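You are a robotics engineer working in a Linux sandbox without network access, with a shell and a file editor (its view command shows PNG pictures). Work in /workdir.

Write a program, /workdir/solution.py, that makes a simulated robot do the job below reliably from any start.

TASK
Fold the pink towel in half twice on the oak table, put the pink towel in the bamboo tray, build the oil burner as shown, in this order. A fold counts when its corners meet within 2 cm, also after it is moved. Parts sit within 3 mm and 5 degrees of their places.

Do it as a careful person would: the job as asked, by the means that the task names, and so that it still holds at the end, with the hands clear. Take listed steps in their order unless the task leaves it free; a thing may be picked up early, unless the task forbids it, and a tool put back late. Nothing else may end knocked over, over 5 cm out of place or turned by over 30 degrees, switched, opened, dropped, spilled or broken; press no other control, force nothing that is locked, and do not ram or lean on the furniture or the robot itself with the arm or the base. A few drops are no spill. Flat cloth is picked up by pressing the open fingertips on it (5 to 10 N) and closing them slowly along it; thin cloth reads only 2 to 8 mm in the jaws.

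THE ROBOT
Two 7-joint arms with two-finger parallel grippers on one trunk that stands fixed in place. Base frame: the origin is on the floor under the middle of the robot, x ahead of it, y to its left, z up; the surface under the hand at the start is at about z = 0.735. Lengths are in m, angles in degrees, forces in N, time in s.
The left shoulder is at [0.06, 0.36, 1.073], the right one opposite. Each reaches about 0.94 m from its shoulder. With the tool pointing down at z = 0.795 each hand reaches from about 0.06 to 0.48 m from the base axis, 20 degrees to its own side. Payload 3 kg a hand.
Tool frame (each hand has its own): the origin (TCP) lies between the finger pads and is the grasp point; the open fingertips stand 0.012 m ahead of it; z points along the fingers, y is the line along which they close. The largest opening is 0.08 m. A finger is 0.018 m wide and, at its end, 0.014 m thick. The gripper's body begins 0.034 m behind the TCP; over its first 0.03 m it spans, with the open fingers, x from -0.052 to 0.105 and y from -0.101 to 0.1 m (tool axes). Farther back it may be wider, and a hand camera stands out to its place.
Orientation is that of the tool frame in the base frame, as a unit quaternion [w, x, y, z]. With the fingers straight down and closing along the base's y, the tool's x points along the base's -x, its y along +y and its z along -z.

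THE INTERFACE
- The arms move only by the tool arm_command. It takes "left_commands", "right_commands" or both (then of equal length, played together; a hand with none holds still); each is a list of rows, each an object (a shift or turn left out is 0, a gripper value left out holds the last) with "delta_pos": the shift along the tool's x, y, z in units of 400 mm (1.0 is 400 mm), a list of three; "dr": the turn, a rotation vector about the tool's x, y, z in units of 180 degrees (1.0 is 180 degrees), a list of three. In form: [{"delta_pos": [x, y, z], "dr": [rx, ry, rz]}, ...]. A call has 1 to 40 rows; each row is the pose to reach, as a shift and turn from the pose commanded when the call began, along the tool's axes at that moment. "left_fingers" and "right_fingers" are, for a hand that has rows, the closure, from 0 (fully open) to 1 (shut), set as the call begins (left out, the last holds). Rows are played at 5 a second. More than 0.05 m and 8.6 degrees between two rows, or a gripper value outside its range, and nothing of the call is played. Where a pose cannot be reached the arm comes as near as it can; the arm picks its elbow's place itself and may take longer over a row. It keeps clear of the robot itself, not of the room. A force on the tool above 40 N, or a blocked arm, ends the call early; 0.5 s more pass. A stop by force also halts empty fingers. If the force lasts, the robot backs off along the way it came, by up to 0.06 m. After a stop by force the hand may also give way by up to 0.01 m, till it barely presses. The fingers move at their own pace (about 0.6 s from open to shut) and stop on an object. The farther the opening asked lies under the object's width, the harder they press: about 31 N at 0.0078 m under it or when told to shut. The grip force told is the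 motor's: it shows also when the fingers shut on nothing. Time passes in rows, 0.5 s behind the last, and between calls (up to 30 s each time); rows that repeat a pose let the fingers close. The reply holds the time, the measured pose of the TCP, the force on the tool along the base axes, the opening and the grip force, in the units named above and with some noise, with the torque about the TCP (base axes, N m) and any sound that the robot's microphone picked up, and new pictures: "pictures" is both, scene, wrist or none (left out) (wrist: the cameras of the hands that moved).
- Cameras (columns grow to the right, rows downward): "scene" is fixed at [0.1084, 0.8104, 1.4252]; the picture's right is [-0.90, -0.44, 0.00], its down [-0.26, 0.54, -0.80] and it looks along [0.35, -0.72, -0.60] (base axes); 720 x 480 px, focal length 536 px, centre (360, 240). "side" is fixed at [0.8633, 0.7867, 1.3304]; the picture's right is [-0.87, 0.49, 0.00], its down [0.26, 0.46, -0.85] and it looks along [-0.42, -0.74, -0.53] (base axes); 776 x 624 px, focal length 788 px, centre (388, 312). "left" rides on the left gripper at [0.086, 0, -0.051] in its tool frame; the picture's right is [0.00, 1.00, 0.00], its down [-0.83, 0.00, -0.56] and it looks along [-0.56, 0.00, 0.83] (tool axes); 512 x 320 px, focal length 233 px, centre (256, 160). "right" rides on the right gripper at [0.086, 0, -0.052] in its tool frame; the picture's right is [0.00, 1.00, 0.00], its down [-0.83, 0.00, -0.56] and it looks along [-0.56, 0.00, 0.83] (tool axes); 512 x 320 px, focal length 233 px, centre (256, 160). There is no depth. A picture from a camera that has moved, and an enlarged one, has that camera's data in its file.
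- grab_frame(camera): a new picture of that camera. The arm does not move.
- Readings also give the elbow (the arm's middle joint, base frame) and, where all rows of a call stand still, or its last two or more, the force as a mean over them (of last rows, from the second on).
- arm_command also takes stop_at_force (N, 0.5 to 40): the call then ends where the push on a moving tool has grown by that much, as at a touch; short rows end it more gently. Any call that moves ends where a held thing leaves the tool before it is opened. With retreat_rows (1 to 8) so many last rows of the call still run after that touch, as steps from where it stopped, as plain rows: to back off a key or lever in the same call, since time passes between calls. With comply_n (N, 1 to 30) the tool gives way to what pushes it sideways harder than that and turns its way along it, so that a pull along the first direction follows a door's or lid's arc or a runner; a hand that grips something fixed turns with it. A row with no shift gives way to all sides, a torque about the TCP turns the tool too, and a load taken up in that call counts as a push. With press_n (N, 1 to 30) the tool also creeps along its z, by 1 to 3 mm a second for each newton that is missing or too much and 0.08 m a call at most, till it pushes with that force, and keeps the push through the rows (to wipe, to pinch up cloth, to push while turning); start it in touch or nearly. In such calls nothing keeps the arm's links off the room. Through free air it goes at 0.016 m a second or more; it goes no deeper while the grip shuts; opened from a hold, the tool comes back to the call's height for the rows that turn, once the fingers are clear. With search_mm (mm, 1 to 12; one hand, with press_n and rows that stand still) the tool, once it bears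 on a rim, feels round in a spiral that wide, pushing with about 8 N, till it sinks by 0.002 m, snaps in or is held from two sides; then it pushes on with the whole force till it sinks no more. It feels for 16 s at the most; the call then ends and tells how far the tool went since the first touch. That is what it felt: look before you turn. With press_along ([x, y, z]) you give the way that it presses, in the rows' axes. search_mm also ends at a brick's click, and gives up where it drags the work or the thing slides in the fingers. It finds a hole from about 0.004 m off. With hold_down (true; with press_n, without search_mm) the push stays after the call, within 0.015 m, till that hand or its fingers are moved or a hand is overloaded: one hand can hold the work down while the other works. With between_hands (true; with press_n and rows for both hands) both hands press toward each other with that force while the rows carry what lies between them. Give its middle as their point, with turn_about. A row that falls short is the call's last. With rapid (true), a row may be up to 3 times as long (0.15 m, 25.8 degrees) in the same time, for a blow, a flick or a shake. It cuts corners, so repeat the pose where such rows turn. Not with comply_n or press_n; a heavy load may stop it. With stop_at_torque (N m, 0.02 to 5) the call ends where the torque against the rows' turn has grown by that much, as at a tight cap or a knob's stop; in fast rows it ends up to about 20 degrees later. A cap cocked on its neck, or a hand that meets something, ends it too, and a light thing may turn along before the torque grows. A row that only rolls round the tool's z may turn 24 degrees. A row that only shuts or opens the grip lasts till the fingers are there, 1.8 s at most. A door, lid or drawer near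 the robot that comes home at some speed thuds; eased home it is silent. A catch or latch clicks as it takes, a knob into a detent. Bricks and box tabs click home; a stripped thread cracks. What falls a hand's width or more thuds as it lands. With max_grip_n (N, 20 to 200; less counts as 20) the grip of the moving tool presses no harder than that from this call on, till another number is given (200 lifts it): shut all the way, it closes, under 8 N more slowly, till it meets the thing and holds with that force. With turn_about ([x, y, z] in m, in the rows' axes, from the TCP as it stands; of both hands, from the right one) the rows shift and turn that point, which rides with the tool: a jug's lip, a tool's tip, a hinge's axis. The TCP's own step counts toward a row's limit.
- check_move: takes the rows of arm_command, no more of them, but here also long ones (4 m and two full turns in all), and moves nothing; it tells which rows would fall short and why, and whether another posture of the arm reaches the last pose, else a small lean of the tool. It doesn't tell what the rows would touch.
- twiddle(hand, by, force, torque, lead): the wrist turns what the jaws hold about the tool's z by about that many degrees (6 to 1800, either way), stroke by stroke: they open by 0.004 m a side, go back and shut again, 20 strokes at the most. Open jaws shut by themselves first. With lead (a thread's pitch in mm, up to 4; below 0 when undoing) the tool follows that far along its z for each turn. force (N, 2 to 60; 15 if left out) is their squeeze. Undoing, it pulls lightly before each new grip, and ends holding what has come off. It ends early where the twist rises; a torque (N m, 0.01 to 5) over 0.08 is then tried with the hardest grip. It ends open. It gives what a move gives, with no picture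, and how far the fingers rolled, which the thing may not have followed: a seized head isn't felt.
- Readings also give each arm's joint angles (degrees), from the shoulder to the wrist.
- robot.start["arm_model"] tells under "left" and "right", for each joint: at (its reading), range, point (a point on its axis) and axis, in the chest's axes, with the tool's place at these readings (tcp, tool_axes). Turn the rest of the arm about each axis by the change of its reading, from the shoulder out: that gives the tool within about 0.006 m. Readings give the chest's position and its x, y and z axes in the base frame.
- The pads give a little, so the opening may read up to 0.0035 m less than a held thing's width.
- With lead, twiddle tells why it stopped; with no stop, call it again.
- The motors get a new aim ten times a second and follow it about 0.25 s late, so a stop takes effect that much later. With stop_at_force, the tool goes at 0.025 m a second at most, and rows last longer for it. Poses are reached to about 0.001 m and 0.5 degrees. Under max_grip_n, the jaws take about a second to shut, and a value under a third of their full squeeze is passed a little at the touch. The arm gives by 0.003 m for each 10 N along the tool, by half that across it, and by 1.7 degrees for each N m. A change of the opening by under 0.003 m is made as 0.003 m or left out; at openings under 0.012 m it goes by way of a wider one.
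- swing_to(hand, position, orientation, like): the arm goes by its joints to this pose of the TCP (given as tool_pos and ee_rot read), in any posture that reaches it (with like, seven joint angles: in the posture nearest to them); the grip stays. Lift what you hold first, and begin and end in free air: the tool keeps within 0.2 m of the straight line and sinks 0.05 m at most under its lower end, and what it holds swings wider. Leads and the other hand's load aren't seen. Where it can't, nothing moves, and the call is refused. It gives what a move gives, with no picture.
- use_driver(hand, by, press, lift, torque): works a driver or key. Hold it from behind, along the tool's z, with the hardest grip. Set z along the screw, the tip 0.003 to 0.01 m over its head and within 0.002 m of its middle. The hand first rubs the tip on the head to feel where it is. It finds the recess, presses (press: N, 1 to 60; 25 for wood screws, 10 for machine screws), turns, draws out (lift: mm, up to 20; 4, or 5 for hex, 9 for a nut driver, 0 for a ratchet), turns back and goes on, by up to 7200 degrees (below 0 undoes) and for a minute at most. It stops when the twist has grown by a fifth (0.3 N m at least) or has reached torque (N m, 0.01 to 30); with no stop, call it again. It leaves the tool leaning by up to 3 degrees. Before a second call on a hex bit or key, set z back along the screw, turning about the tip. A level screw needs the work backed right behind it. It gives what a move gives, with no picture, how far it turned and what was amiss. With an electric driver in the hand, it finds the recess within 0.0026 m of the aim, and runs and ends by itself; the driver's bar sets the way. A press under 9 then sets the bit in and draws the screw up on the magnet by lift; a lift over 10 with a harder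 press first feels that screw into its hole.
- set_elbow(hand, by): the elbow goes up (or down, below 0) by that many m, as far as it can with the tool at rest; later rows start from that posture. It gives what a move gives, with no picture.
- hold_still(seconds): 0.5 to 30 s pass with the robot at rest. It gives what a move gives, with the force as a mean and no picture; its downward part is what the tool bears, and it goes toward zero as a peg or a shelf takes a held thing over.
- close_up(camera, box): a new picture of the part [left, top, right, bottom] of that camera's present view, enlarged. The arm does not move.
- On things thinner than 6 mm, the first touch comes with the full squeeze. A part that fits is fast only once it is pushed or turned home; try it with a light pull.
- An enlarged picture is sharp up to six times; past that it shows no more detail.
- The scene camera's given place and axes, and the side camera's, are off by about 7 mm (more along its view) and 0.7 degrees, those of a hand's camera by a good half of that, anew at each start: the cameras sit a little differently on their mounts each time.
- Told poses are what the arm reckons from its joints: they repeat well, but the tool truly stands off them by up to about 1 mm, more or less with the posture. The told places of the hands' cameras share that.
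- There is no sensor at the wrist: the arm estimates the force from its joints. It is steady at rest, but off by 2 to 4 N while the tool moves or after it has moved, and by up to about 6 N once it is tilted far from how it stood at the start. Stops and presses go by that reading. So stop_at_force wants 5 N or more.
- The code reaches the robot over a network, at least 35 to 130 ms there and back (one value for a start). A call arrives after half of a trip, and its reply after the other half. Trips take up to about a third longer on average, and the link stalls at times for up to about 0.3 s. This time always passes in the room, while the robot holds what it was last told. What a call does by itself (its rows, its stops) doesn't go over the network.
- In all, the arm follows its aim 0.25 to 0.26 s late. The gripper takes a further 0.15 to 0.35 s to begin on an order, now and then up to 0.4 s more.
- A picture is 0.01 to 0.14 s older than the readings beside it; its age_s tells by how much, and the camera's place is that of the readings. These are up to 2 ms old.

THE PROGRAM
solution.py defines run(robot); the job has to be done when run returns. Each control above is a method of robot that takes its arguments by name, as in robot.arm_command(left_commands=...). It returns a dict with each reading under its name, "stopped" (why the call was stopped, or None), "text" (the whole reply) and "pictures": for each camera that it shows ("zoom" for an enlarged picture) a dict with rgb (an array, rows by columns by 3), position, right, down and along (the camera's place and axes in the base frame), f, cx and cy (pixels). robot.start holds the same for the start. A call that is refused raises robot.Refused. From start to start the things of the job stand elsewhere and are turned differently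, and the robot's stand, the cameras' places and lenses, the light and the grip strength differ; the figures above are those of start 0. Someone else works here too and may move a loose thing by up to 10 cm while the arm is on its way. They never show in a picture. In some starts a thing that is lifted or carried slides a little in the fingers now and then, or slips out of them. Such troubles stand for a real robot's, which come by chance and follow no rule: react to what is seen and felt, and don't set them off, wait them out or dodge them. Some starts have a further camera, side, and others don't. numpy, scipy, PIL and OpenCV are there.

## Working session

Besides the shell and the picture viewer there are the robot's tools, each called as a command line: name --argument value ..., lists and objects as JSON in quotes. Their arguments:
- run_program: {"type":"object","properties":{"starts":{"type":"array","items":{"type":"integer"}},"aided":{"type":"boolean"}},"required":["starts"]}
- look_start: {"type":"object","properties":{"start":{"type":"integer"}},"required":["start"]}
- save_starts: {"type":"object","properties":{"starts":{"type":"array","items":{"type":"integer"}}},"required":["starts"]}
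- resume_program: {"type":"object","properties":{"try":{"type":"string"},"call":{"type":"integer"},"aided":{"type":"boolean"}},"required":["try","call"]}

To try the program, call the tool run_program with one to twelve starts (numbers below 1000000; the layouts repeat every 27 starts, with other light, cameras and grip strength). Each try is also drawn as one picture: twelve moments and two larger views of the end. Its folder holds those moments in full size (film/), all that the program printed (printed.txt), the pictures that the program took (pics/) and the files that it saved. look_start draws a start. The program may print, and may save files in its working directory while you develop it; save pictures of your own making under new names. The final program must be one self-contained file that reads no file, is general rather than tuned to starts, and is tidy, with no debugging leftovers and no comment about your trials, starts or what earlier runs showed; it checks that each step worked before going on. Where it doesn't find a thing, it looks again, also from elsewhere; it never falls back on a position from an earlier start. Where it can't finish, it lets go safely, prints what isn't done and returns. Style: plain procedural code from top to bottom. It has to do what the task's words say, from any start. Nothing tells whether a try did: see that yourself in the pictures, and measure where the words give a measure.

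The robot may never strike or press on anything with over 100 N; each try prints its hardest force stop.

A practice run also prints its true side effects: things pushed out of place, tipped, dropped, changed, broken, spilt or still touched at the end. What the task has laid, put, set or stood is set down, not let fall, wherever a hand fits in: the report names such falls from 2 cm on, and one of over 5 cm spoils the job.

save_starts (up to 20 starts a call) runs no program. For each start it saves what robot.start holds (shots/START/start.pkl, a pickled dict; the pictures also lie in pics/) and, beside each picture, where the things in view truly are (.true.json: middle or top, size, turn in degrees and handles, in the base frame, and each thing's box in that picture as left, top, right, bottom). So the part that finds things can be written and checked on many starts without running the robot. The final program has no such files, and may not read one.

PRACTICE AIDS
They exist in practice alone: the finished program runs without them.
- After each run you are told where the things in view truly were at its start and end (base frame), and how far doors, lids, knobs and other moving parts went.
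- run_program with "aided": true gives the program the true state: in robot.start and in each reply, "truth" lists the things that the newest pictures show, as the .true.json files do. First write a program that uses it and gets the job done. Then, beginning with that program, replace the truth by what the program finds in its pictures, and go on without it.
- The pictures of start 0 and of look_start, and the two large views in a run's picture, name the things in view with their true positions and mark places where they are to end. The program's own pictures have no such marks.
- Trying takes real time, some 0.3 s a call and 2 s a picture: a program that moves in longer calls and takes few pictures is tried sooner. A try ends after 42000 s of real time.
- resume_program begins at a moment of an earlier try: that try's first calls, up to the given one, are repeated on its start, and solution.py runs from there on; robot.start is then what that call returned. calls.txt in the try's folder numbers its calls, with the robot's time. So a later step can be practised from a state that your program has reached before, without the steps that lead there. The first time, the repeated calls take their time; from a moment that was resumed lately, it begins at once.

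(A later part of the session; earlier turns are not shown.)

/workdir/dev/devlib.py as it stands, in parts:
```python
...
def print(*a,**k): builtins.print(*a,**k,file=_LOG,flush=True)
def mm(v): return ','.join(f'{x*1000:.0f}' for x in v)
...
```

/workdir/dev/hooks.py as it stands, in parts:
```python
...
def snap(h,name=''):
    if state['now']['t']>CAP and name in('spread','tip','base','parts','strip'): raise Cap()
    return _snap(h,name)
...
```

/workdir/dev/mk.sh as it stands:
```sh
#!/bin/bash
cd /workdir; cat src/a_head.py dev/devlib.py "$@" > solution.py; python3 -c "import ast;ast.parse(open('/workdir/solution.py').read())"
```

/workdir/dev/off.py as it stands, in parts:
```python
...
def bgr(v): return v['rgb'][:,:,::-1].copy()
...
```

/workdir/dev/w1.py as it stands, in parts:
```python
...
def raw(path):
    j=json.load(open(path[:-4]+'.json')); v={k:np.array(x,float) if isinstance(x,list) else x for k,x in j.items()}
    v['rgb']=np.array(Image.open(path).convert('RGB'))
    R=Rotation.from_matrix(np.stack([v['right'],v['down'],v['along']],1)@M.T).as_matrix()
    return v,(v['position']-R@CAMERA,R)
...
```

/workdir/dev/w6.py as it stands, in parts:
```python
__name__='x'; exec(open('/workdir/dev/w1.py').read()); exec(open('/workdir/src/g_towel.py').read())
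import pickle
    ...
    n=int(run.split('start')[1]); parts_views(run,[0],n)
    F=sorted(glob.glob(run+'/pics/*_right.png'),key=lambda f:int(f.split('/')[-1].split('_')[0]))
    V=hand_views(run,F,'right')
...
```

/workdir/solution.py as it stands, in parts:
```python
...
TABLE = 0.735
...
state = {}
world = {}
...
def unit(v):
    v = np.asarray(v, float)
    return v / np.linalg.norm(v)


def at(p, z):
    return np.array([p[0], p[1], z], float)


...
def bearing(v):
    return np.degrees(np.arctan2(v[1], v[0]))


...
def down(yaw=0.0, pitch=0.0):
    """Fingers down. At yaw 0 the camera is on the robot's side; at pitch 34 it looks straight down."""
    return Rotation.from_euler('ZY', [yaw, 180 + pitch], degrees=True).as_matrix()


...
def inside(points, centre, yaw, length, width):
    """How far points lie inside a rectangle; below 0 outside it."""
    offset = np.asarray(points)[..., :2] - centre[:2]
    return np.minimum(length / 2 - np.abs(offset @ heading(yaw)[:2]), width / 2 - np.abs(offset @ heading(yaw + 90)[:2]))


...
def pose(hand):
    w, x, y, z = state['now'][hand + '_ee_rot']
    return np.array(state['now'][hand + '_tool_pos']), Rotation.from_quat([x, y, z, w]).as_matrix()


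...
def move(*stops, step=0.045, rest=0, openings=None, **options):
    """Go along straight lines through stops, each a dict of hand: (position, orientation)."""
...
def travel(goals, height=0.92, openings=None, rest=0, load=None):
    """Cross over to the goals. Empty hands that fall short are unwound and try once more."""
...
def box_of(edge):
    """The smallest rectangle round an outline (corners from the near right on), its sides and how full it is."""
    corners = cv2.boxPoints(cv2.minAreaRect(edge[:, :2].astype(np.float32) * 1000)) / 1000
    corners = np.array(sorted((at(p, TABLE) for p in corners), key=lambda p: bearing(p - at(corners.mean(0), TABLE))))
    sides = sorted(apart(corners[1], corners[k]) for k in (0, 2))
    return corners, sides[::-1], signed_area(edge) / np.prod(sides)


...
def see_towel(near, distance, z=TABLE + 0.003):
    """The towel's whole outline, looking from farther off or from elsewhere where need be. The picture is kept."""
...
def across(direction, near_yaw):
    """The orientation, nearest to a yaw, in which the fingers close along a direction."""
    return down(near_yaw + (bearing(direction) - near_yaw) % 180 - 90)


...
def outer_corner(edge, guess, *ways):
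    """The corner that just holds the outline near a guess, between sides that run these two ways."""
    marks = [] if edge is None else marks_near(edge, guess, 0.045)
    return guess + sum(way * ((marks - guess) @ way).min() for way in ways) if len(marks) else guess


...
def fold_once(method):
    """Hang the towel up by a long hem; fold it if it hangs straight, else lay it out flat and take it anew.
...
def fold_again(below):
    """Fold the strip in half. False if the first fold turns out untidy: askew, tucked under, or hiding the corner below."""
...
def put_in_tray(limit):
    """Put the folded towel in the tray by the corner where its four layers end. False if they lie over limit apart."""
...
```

View /workdir/tmp/tr.png

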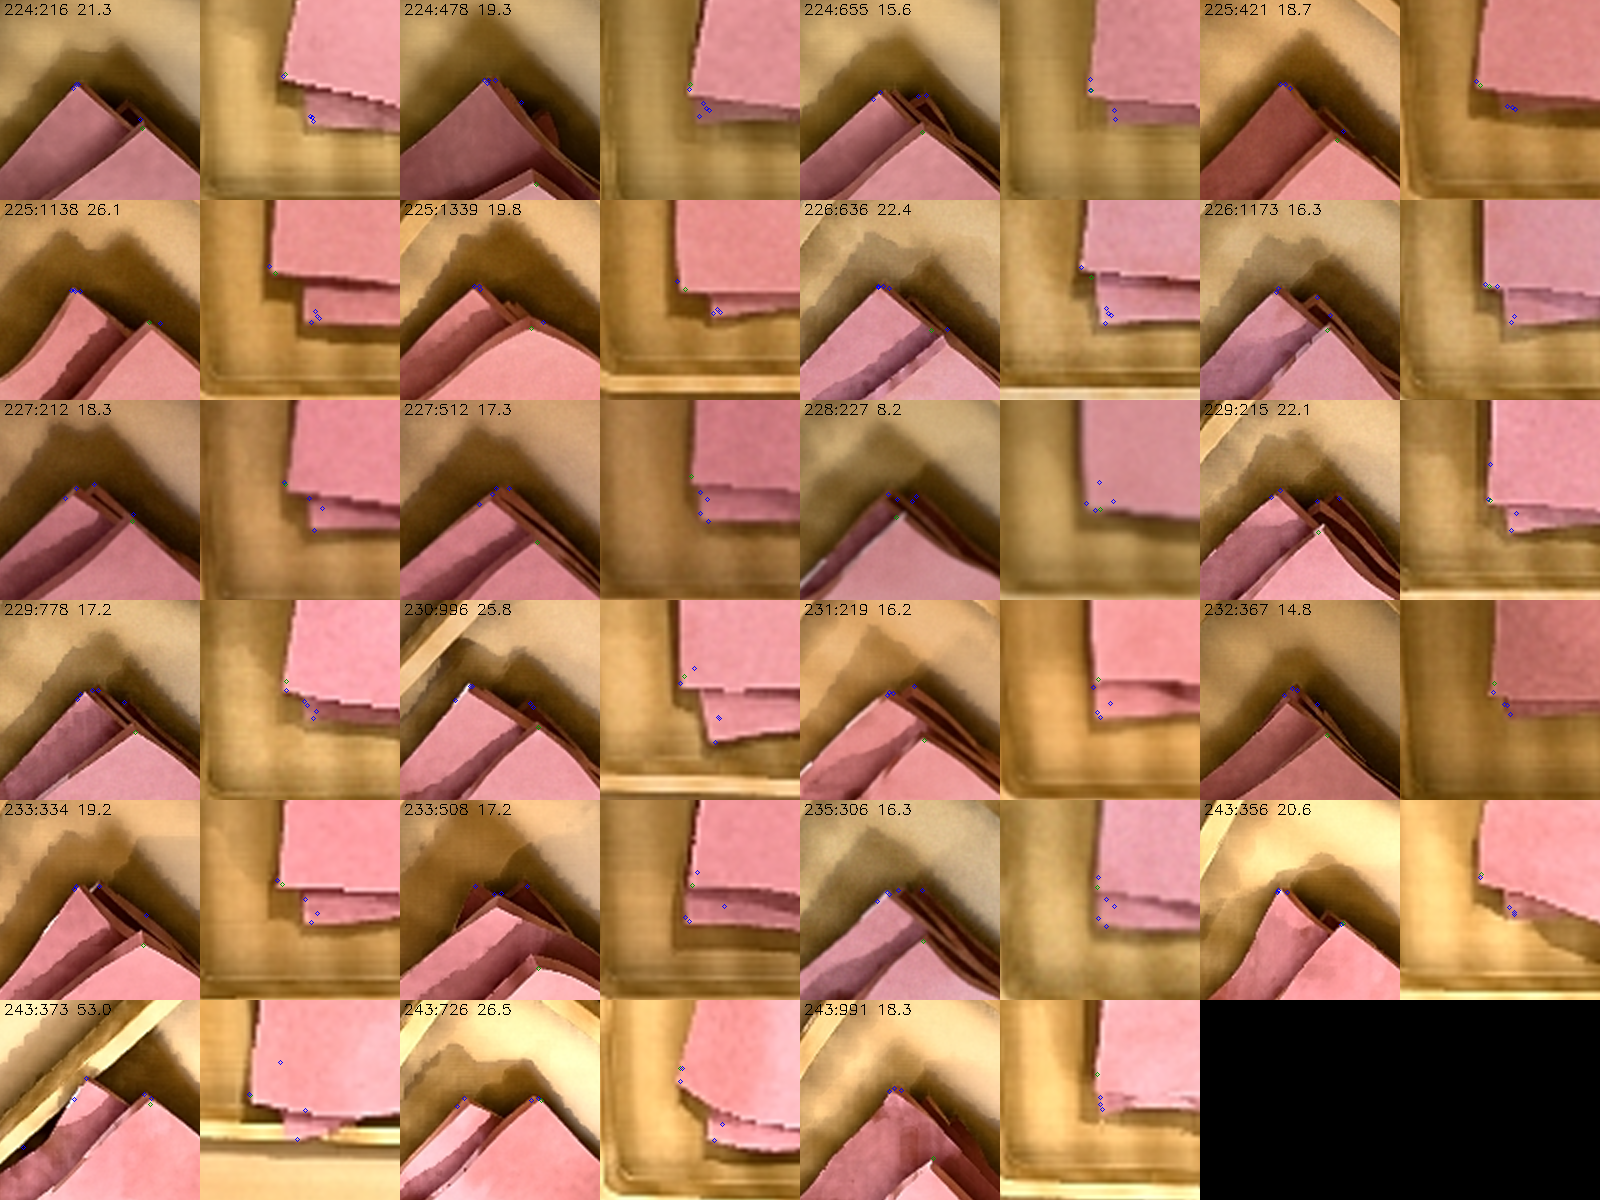

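```bash
cd /workdir && sed -n '/^def play/,/^def stay/p' src/b_motion.py; sed -n '/^def obstacles/,/^def /p' src/b_motion.py; grep -h -i -A1 "stop" runs/08[0-3]_*/log.txt | cut -c1-230 | grep -v "^--" | head -70; cat dev/full.sh dev/ts.sh dev/loop.py | head -70
```

```text
def play(paths, openings=None, **options):
    """Play a list of poses for each hand. True if nothing stopped them and the last one was reached."""
    for first in range(0, len(next(iter(paths.values()))), 40):
        ends = {hand: path[:first + 40][-1] for hand, path in paths.items()}
        if not send({hand: path[first:first + 40] for hand, path in paths.items()}, openings, options):
            return False
        if 'press_n' not in options and miss(ends) > 1:
            note_miss(ends)  # DEV
            # Rows count from the commanded pose, which lies off the measured one while the hand presses on something.
            if miss(ends) > 4 or not send({hand: [end] for hand, end in ends.items()}, None, {}) or miss(ends) > 1:
                return False
    return True


def between(hand, a, b, share):
    """The pose part way from a to b; the wrist turns the way that its range allows."""
    yaws = [yaw_of(hand, R) for R in (a[1], b[1])]
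    tilts = [Rotation.from_matrix(down(yaw).T @ R).as_rotvec() for yaw, R in zip(yaws, (a[1], b[1]))]
    tilt = Rotation.from_rotvec(tilts[0] + (tilts[1] - tilts[0]) * share).as_matrix()
    return a[0] + (b[0] - a[0]) * share, down(yaws[0] + (yaws[1] - yaws[0]) * share) @ tilt


def move(*stops, step=0.045, rest=0, openings=None, **options):
    """Go along straight lines through stops, each a dict of hand: (position, orientation)."""
    last = {hand: pose(hand) for hand in stops[0]}
    paths = {hand: [] for hand in last}
    for stop in stops:
        count = 1
        for hand, (p, R) in stop.items():
            half = between(hand, last[hand], (p, R), 0.5)[1]
            turn = sum(np.degrees(Rotation.from_matrix(half.T @ end).magnitude()) for end in (last[hand][1], R))
            count = max(count, int(np.ceil(max(np.linalg.norm(p - last[hand][0]) / step, turn / 7.8))))
        for hand in stop:
            paths[hand] += [between(hand, last[hand], stop[hand], (k + 1) / count) for k in range(count)]
        last = stop
    return play({hand: path + path[-1:] * rest for hand, path in paths.items()}, openings, **options)


def stay(hands, rows=1, openings=None, **options):
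def obstacles(skip=None):
    """Points on everything that a hand must not touch."""
    front, middle = world['front'], world['middle']
    heights = np.arange(0.75, 1.25, 0.03)
    points = [[(front - 0.01, y, z) for y in middle + np.arange(0.59, 0.85, 0.03) for z in heights],
              [(x, middle + 0.59, z) for x in front - np.arange(0.01, 0.3, 0.03) for z in heights],
              outline(rectangle(*world['bamboo'], 0.28, 0.226), 30)]
    for z in heights[:12]:
        points += [ring((0.06, y, z), 0.09) for y in (0.36, -0.36)]
    points += [leaflet_points(), world.get('heap', np.empty((0, 3)))]
    if 'tray' in world:
        points.append(outline(rectangle(*world['tray'], 0.268, 0.218), 30))
    if 'base' in world:
        points.append(base_outline(*world['base']))
    for part in world.get('parts', []):
        shape = PARTS[part['kind']]
        if part is not skip and part['lies'] is None:
            points += [ring(part['foot'] + UP * shape['height'] * share, shape['radius']) for share in (0.4, 0.7, 1)]
        elif part is not skip:
            points += [outline(rectangle(part['foot'] + UP * shape['radius'] * k, part['lies'], shape['height'], 2 * shape['radius']), 6)
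                       for k in (1, 1.8)]
    return np.concatenate(points)


def clearance(p, R, opening, points):
  r shift -1,6 (0.7)    r [0, 25, 24, 156, 64, -11, -155]   [@83 stopped in row 2 (right hand): the force on the tool passed its limit at 68 N]
@87 edge gap 0.0 z 753
  l shift -1,-2 (0.8)   [@197 stopped in row 1 (left hand): the force on the tool passed its limit at 40 N]
@198 bite gap 4.1 z 749
  l shift 2,-1 (0.6)    l [19, 26, 13, 145, -67, 10, 8]   [@423 stopped in row 2 (left hand): the held thing left the tool]
@426 edge gap 4.4 z 753
  r shift -1,4 (0.6)   [@432 stopped in row 2 (right hand): the force on the tool passed its limit at 40 N]
@436 edge gap 0.0 z 753
  r shift 0,8 (1.0)   [@446 stopped in row 2 (right hand): the force on the tool passed its limit at 59 N]
@450 edge gap 4.1 z 754
  r shift -3,0 (1.3)   [@509 stopped in row 1 (right hand): the force on the tool passed its limit at 54 N]
  [@510 stopped in row 1 (right hand): the force on the tool passed its limit at 50 N]
@511 bite gap 8.5 z 747
  l shift 3,-1 (0.3)    l [25, 26, 15, 145, -62, 13, 25]   [@631 stopped in row 2 (left hand): the held thing left the tool]
@632 edge gap 3.3 z 754
  r shift -3,8 (1.4)   [@638 stopped in row 2 (right hand): the force on the tool passed its limit at 71 N]
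@642 edge gap 4.8 z 754
  [@724 stopped in row 1 (right hand): the held thing left the tool]
@725 gather gap 4.8 z 769
  r shift -3,9 (0.7)   [@904 stopped in row 2 (right hand): the force on the tool passed its limit at 54 N]
@908 edge gap 3.7 z 754
  r shift -0,-1 (1.1)   [@961 stopped in row 1 (right hand): the force on the tool passed its limit at 40 N]
@964 bite gap 8.9 z 747
  r shift -2,5 (1.1)   [@94 stopped in row 2 (right hand): the force on the tool passed its limit at 41 N]
@98 edge gap 3.2 z 754
  r shift 1,0 (0.3)   [@127 stopped in row 2 (right hand): the force on the tool passed its limit at 40 N]
@131 edge gap 4.2 z 754
@233 chimney l yaws -40,-40 pitch -0   [@240 stopped in row 5 (left hand): the held thing left the tool]
@250 parts [0.98 0.97 0.56 0.76 0.65 0.55]
  r shift -1,3 (0.6)   [@180 stopped in row 2 (right hand): the force on the tool passed its limit at 47 N]
@184 edge gap 3.2 z 754
  r shift -4,1 (1.3)   [@240 stopped in row 1 (right hand): the force on the tool passed its limit at 40 N]
@241 bite gap 8.8 z 747
  r shift -1,5 (1.0)   [@628 stopped in row 2 (right hand): the held thing left the tool]
@629 edge gap 2.5 z 753
  [@127 stopped in row 10 (right hand): the held thing left the tool]
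  @127 taut 479 gaps 3.4,0.0
  [@526 stopped in row 3 (right hand): the held thing left the tool]
@532 t=1161.6 spread: open 0.39 41,-213 171,-79 222,186 232,-185
  r shift 0,1 (0.7)   [@583 stopped in row 1 (right hand): the force on the tool passed its limit at 40 N]
@584 bite gap 3.8 z 750
@21 bottle l yaws -20,-40 pitch -0 dz 0.3 @33 tealight l yaws -20,20 pitch -0   [@37 stopped in row 7 (left hand): the force on the tool passed its limit at 40 N]
@46 parts [0.94 0.99 0.77 0.74 0.83 0.69 0.62]
  r shift -5,-2 (0.5)   [@301 stopped in row 1 (right hand): the force on the tool passed its limit at 40 N]
@303 bite gap 7.4 z 747
  l shift 1,-0 (1.0)   [@534 stopped in row 1 (left hand): the force on the tool passed its limit at 40 N]
@535 bite gap 2.9 z 748
  [@780 stopped in row 3 (left hand): the held thing left the tool]
@786 t=1670.1 spread: open 0.39 93,46 165,-229 94,-78 186,235
  [@805 stopped in row 3 (left hand): the held thing left the tool]
@811 t=1724.9 spread: open 0.39 93,46 165,-229 94,-78 173,235
  r shift -5,0 (0.8)    r [7, 23, 14, 154, -57, 7, 31]   [@371 stopped in row 1 (right hand): the force on the tool passed its limit at 41 N]
@372 bite gap 7.8 z 749
  r shift -5,16 (0.3)   [@118 stopped in row 2 (right hand): the force on the tool passed its limit at 40 N]
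@122 edge gap 4.1 z 753
  r shift -0,1 (1.2)   [@172 stopped in row 1 (right hand): the force on the tool passed its limit at 40 N]
  [@173 stopped in row 1 (right hand): the force on the tool passed its limit at 40 N]
  [@174 stopped in row 1 (right hand): the force on the tool passed its limit at 40 N]
@175 bite gap 8.5 z 747
  r shift -1,5 (0.5)   [@298 stopped in row 2 (right hand): the force on the tool passed its limit at 50 N]
@302 edge gap 3.7 z 754
  r shift -1,2 (0.6)   [@432 stopped in row 2 (right hand): the force on the tool passed its limit at 45 N]
@436 edge gap 3.0 z 754
  r shift -1,0 (1.2)    r [1, 22, 4, 157, -47, 2, 2]   [@502 stopped in row 1 (right hand): the force on the tool passed its limit at 40 N]
  [@503 stopped in row 1 (right hand): the force on the tool passed its limit at 40 N]
@504 bite gap 8.1 z 749
  [@533 stopped in row 3 (right hand): the held thing left the tool]
ACT d0/-17
  [@550 stopped in row 1 (right hand): the held thing left the tool]
@551 gather gap 7.0 z 766
#!/bin/bash
cd /workdir; dev/mk.sh src/[b-h]_*.py dev/layouts.py dev/hooks.py "$@"
#!/bin/bash
# ts.sh nruns maxlines : terse towel log
cd /workdir; for d in $(ls -d runs/* | tail -${1:-1}); do echo "== $d"; grep -v "^survey\|parts \[" $d/log.txt | sed -E 's/; the commanded pose.*//; s/stopped in row//; s/out of reach, approached as far as the arm can/UNREACHED/; s/ \(1 is at the shoulder\)//; s/@[0-9]* [a-z]* [lr] yaws [-0-9,]* pitch [-0-9]* dz [-0-9.]* //g; s/[lr] shift [-0-9,]* \([0-9.]*\)//g; s/unwind ([lr]) \[[^]]*\] *to [lr] \[[^]]*\]/U\1/; s/[lr] \[[-0-9]+, [-0-9]+, -?[0-9]{1,2}, [^]]*\]//g; s/ z 75[0-3]//; s/@[0-9]+ (bite|edge) gap/\1/; s/ gaps [0-9.,]*//; s/ t=[0-9.]*//; s/ +/ /g' | awk '{k=$0; sub(/@[0-9]+/,"",k); if(k!=p) print; p=k}' | head -${2:-60} | awk '{if($0~/spread:|STRIP|PACKET|TRAY|END|Not|Trace/)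 printf "\n%s",$0; else printf " ;%s",$0} END{print ""}' | sed 's/; */;/g' | grep .; done
def build_burner(): pass
def fold_towel():
    for attempt in range(10):
        corner = fold_once('layers' if attempt else 'heap')
        print('NOTE', 'OK' if fold_again(corner) and put_in_tray(0.0205) else 'NO')
        if state['now']['t']>CAP-250: return
CAP=1300
```

```bash
cd /workdir && cat > dev/w8.py <<'E'
__name__='x'; exec(open('/workdir/dev/w1.py').read())
run=sys.argv[1]; T=[]
F=sorted(glob.glob(run+'/pics/*_right.png'),key=lambda f:int(f.split('/')[-1].split('_')[0]))
for f in F[4:]:
    v,(p,R)=raw(f)
    if v['position'][2]>1.0 and v['along'][2]<-.85:
        im=cv2.resize(bgr(v)[:,56:456],(200,160),interpolation=cv2.INTER_AREA); cv2.putText(im,f.split('/')[-1][:-10]+f" {v['position'][2]:.2f}",(3,154),0,.45,(255,0,0)); T.append(im)
while len(T)%8: T.append(T[0]*0)
print(len(T)); cv2.imwrite('tmp/sp.png',np.vstack([np.hstack(T[i:i+8]) for i in range(0,len(T),8)]))
E
python3 dev/w8.py runs/089_start230
```

```text
56
```

View /workdir/tmp/sp.png

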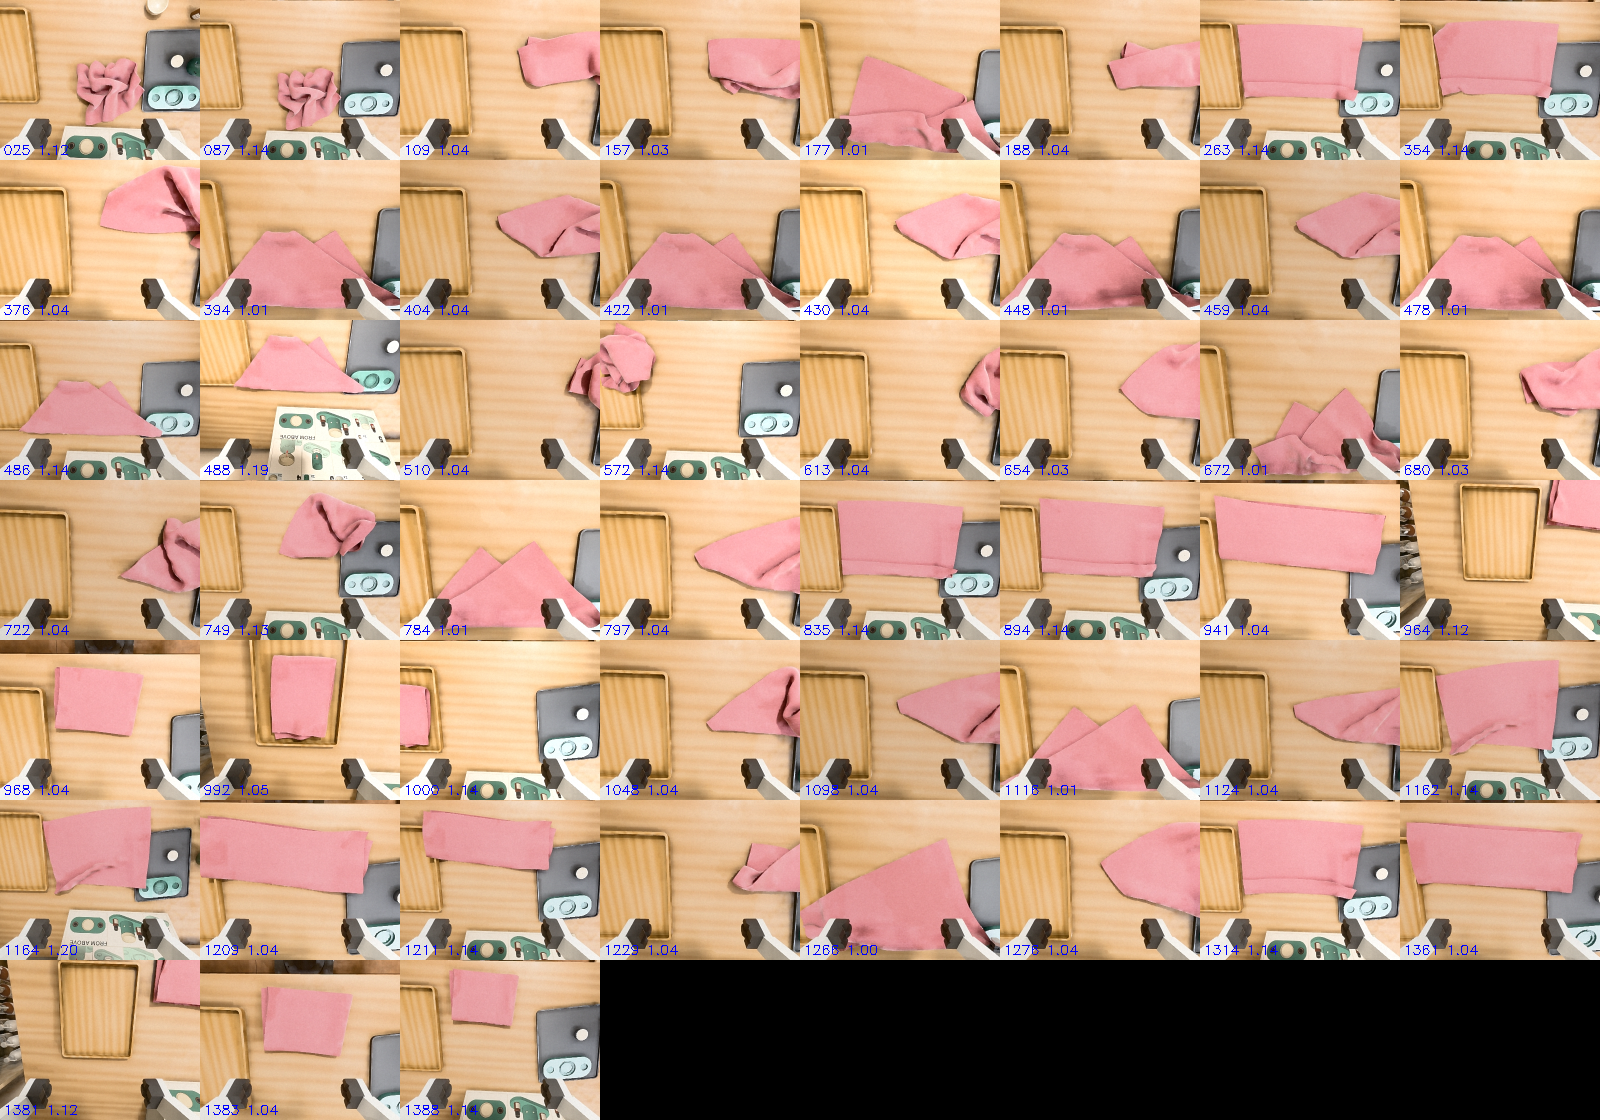

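```bash
cd /workdir && grep -n "CAP" dev/devlib.py dev/mk.sh dev/hooks.py | head; grep -h "limit at \(5[5-9]\|[6-9][0-9]\) N" -A1 runs/08[2-3]_*/log.txt | cut -c1-200; cat > dev/sq.py <<'E'
def build_burner(): pass
_fo=fold_over
def fold_over(half,aside,left,right):
    B=state['lay']['n'] in (23,26,5,7,15,16); print('NOTE variant','B' if B else 'A')
    return _fo(half-(.002 if B else .0005),aside-(.0045 if B else .0035),left,right)
_cs=corner_spread
def corner_spread(close,above,guess,ways,level):
    state['cw']=guess,ways,level
    s=_cs(close,above,guess,ways,level); return min(s,.01)
def remeasure():
    edge=see_towel(world['bamboo'][0],.3,'packet',TABLE+.014); box=box_of(edge)[0]
    k=np.argmin(np.linalg.norm((box-state['cw'][0])[:,:2],axis=1)); ways=[unit(box[(k+w)%4]-box[k]) for w in(1,-1)]
    corner,inward=outer_corner(edge,box[k],*ways),unit(sum(ways))
    travel({'right':(at(corner+.03*inward,.82),down(bearing(inward)))},.86,{'right':.08},rest=1)
    corner_spread(snap('right','corner'),state['overview'],corner,ways,TABLE+.004)
def push(k,by):
    corner,ways,_=state['cw']; ways=sorted(ways,key=lambda w:w[0]); a,b=ways[k],ways[1-k]; h='right'
    R=across(b,125); p=corner+.016*b-.009*a
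    print('ACT push',k,mm([by]),'room',mm([inside(p-.017*a,*world['bamboo'],.268,.214)]))
    if inside(p-.017*a,*world['bamboo'],.268,.214)<.001: return
    travel({h:(at(p-.008*a,.8),R)},.86,{h:.008}); move({h:(at(p-.008*a,.754),R)},step=.005,stop_at_force=7)
    z=pose(h)[0][2]; move({h:(at(p+by*a,z),R)},step=.005,rest=2); move({h:(at(p-.006*a,z),R)},{h:(at(p-.008*a,.81),R)},step=.01)
    remeasure()
def fold_towel():
    corner=fold_once('heap')
    ok=fold_again(corner) and put_in_tray(.03); print('NOTE',ok)
    if ok:
        globals()['CAP']=9999
        push(0,.012); push(0,.022); push(1,.012)
CAP=500
E
dev/full.sh dev/sq.py && tail -5 solution.py; cat dev/devlib.py | head -50
```

```text
dev/hooks.py:88:CAP=9999
dev/hooks.py:94:    if state['now']['t']>CAP and name in('spread','tip','base','parts','strip'): raise Cap()
  r shift -0,12 (0.7)   [@119 stopped in row 2 (right hand): the force on the tool passed its limit at 57 N]
@123 edge gap 4.3 z 754
--
  r shift 0,5 (0.8)   [@340 stopped in row 2 (right hand): the force on the tool passed its limit at 56 N]
@344 edge gap 4.6 z 754
--
  [@401 stopped in row 1 (right hand): the force on the tool passed its limit at 55 N]
@402 bite gap 8.9 z 749
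--
  r shift -1,2 (0.3)    r [47, 24, -26, 157, -54, -10, -16]   [@131 stopped in row 2 (right hand): the force on the tool passed its limit at 60 N]
@135 edge gap 2.9 z 754
--
  [@574 stopped in row 1 (right hand): the force on the tool passed its limit at 56 N]
@575 bite gap 8.9 z 750
--
  [@399 stopped in row 1 (right hand): the force on the tool passed its limit at 55 N]
@400 bite gap 8.4 z 749
--
  [@444 stopped in row 1 (right hand): the force on the tool passed its limit at 55 N]
  [@446 stopped in row 1 (right hand): the force on the tool passed its limit at 42 N]
--
  r shift -1,3 (0.8)   [@105 stopped in row 2 (right hand): the force on the tool passed its limit at 65 N]
@109 edge gap 2.5 z 753
--
  [@273 stopped in row 1 (right hand): the force on the tool passed its limit at 55 N]
@274 bite gap 7.0 z 748
--
  r shift -1,-0 (1.2)   [@207 stopped in row 1 (right hand): the force on the tool passed its limit at 58 N]
  [@208 stopped in row 1 (right hand): the force on the tool passed its limit at 42 N]
    ok=fold_again(corner) and put_in_tray(.03); print('NOTE',ok)
    if ok:
        globals()['CAP']=9999
        push(0,.012); push(0,.022); push(1,.012)
CAP=500
import builtins, pickle, time, copy, traceback, warnings
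_LOG=open('log.txt','w')
def print(*a,**k): builtins.print(*a,**k,file=_LOG,flush=True)
def mm(v): return ','.join(f'{x*1000:.0f}' for x in v)
def mm1(v): return ','.join(f'{x*1000:.1f}' for x in v)
def extra(r): return ' '.join(l for l in r['text'].split('\n') if not l.startswith(('left_','right_','chest','t:','left joints','right joints','head pan','stops so far')))
def log_reply(r,options={}):
    import re
    e=re.sub(r'stops so far: \d+, the hardest at \d+ N','',extra(r)).strip().replace('; the commanded pose is now the measured one','').replace(' (the readings are from after the stop)','')
    if e and not ('stop_at_force' in options and 'limit' not in e and 'left the tool' not in e and 'reach' not in e): print(f"  [@{state.get('calls')} {e[:250]}]")
KIND={'unlit tealight':'tealight','burner chimney':'chimney','oil dish':'dish','geranium oil bottle':'bottle'}
```

```bash
cd /workdir && cat >> dev/sq.py <<'E'
_J=open('joints.txt','w'); _c2=call
def call(name,**a):
    r=_c2(name,**a)
    if name=='arm_command' and ('press_n' in a or a.get('stop_at_force')==8):
        h='left' if 'left_commands' in a else 'right'; fn=[f.name for f in traceback.extract_stack() if f.name in('pinch_edge','bite','gather')]
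        if fn: builtins.print(state['calls'],fn[0],h[0],'t',r['t'],np.round(r[h+'_joint angles']).astype(int).tolist(),mm1(r[h+'_tool_pos']),'F',r[h+'_contact_force'],'gap',mm1([r[h+'_finger_gap']]),r[h+'_grip_force'],(r['stopped'] or '')[-22:],file=_J,flush=True)
    return r
E
dev/full.sh dev/sq.py; sed -n '/^def send/,/^def play/p' src/b_motion.py; python3 -c "import ast;ast.parse(open('/workdir/solution.py').read())"
```

```text
def send(paths, openings, options):
    """One arm command. True if nothing stopped it."""
    arguments = dict(options)
    for hand, path in paths.items():
        p0, R0 = pose(hand)
        arguments[hand + '_commands'] = [{'delta_pos': (R0.T @ (p - p0) / 0.4).tolist(),
                                          'dr': (Rotation.from_matrix(R0.T @ R).as_rotvec() / np.pi).tolist()} for p, R in path]
        if openings and hand in openings:
            arguments[hand + '_fingers'] = float(np.clip(1 - openings[hand] / 0.08, 0, 1))
    reply = call('arm_command', **arguments)
    log_reply(reply, options)  # DEV
    return not reply['stopped']


def play(paths, openings=None, **options):
```

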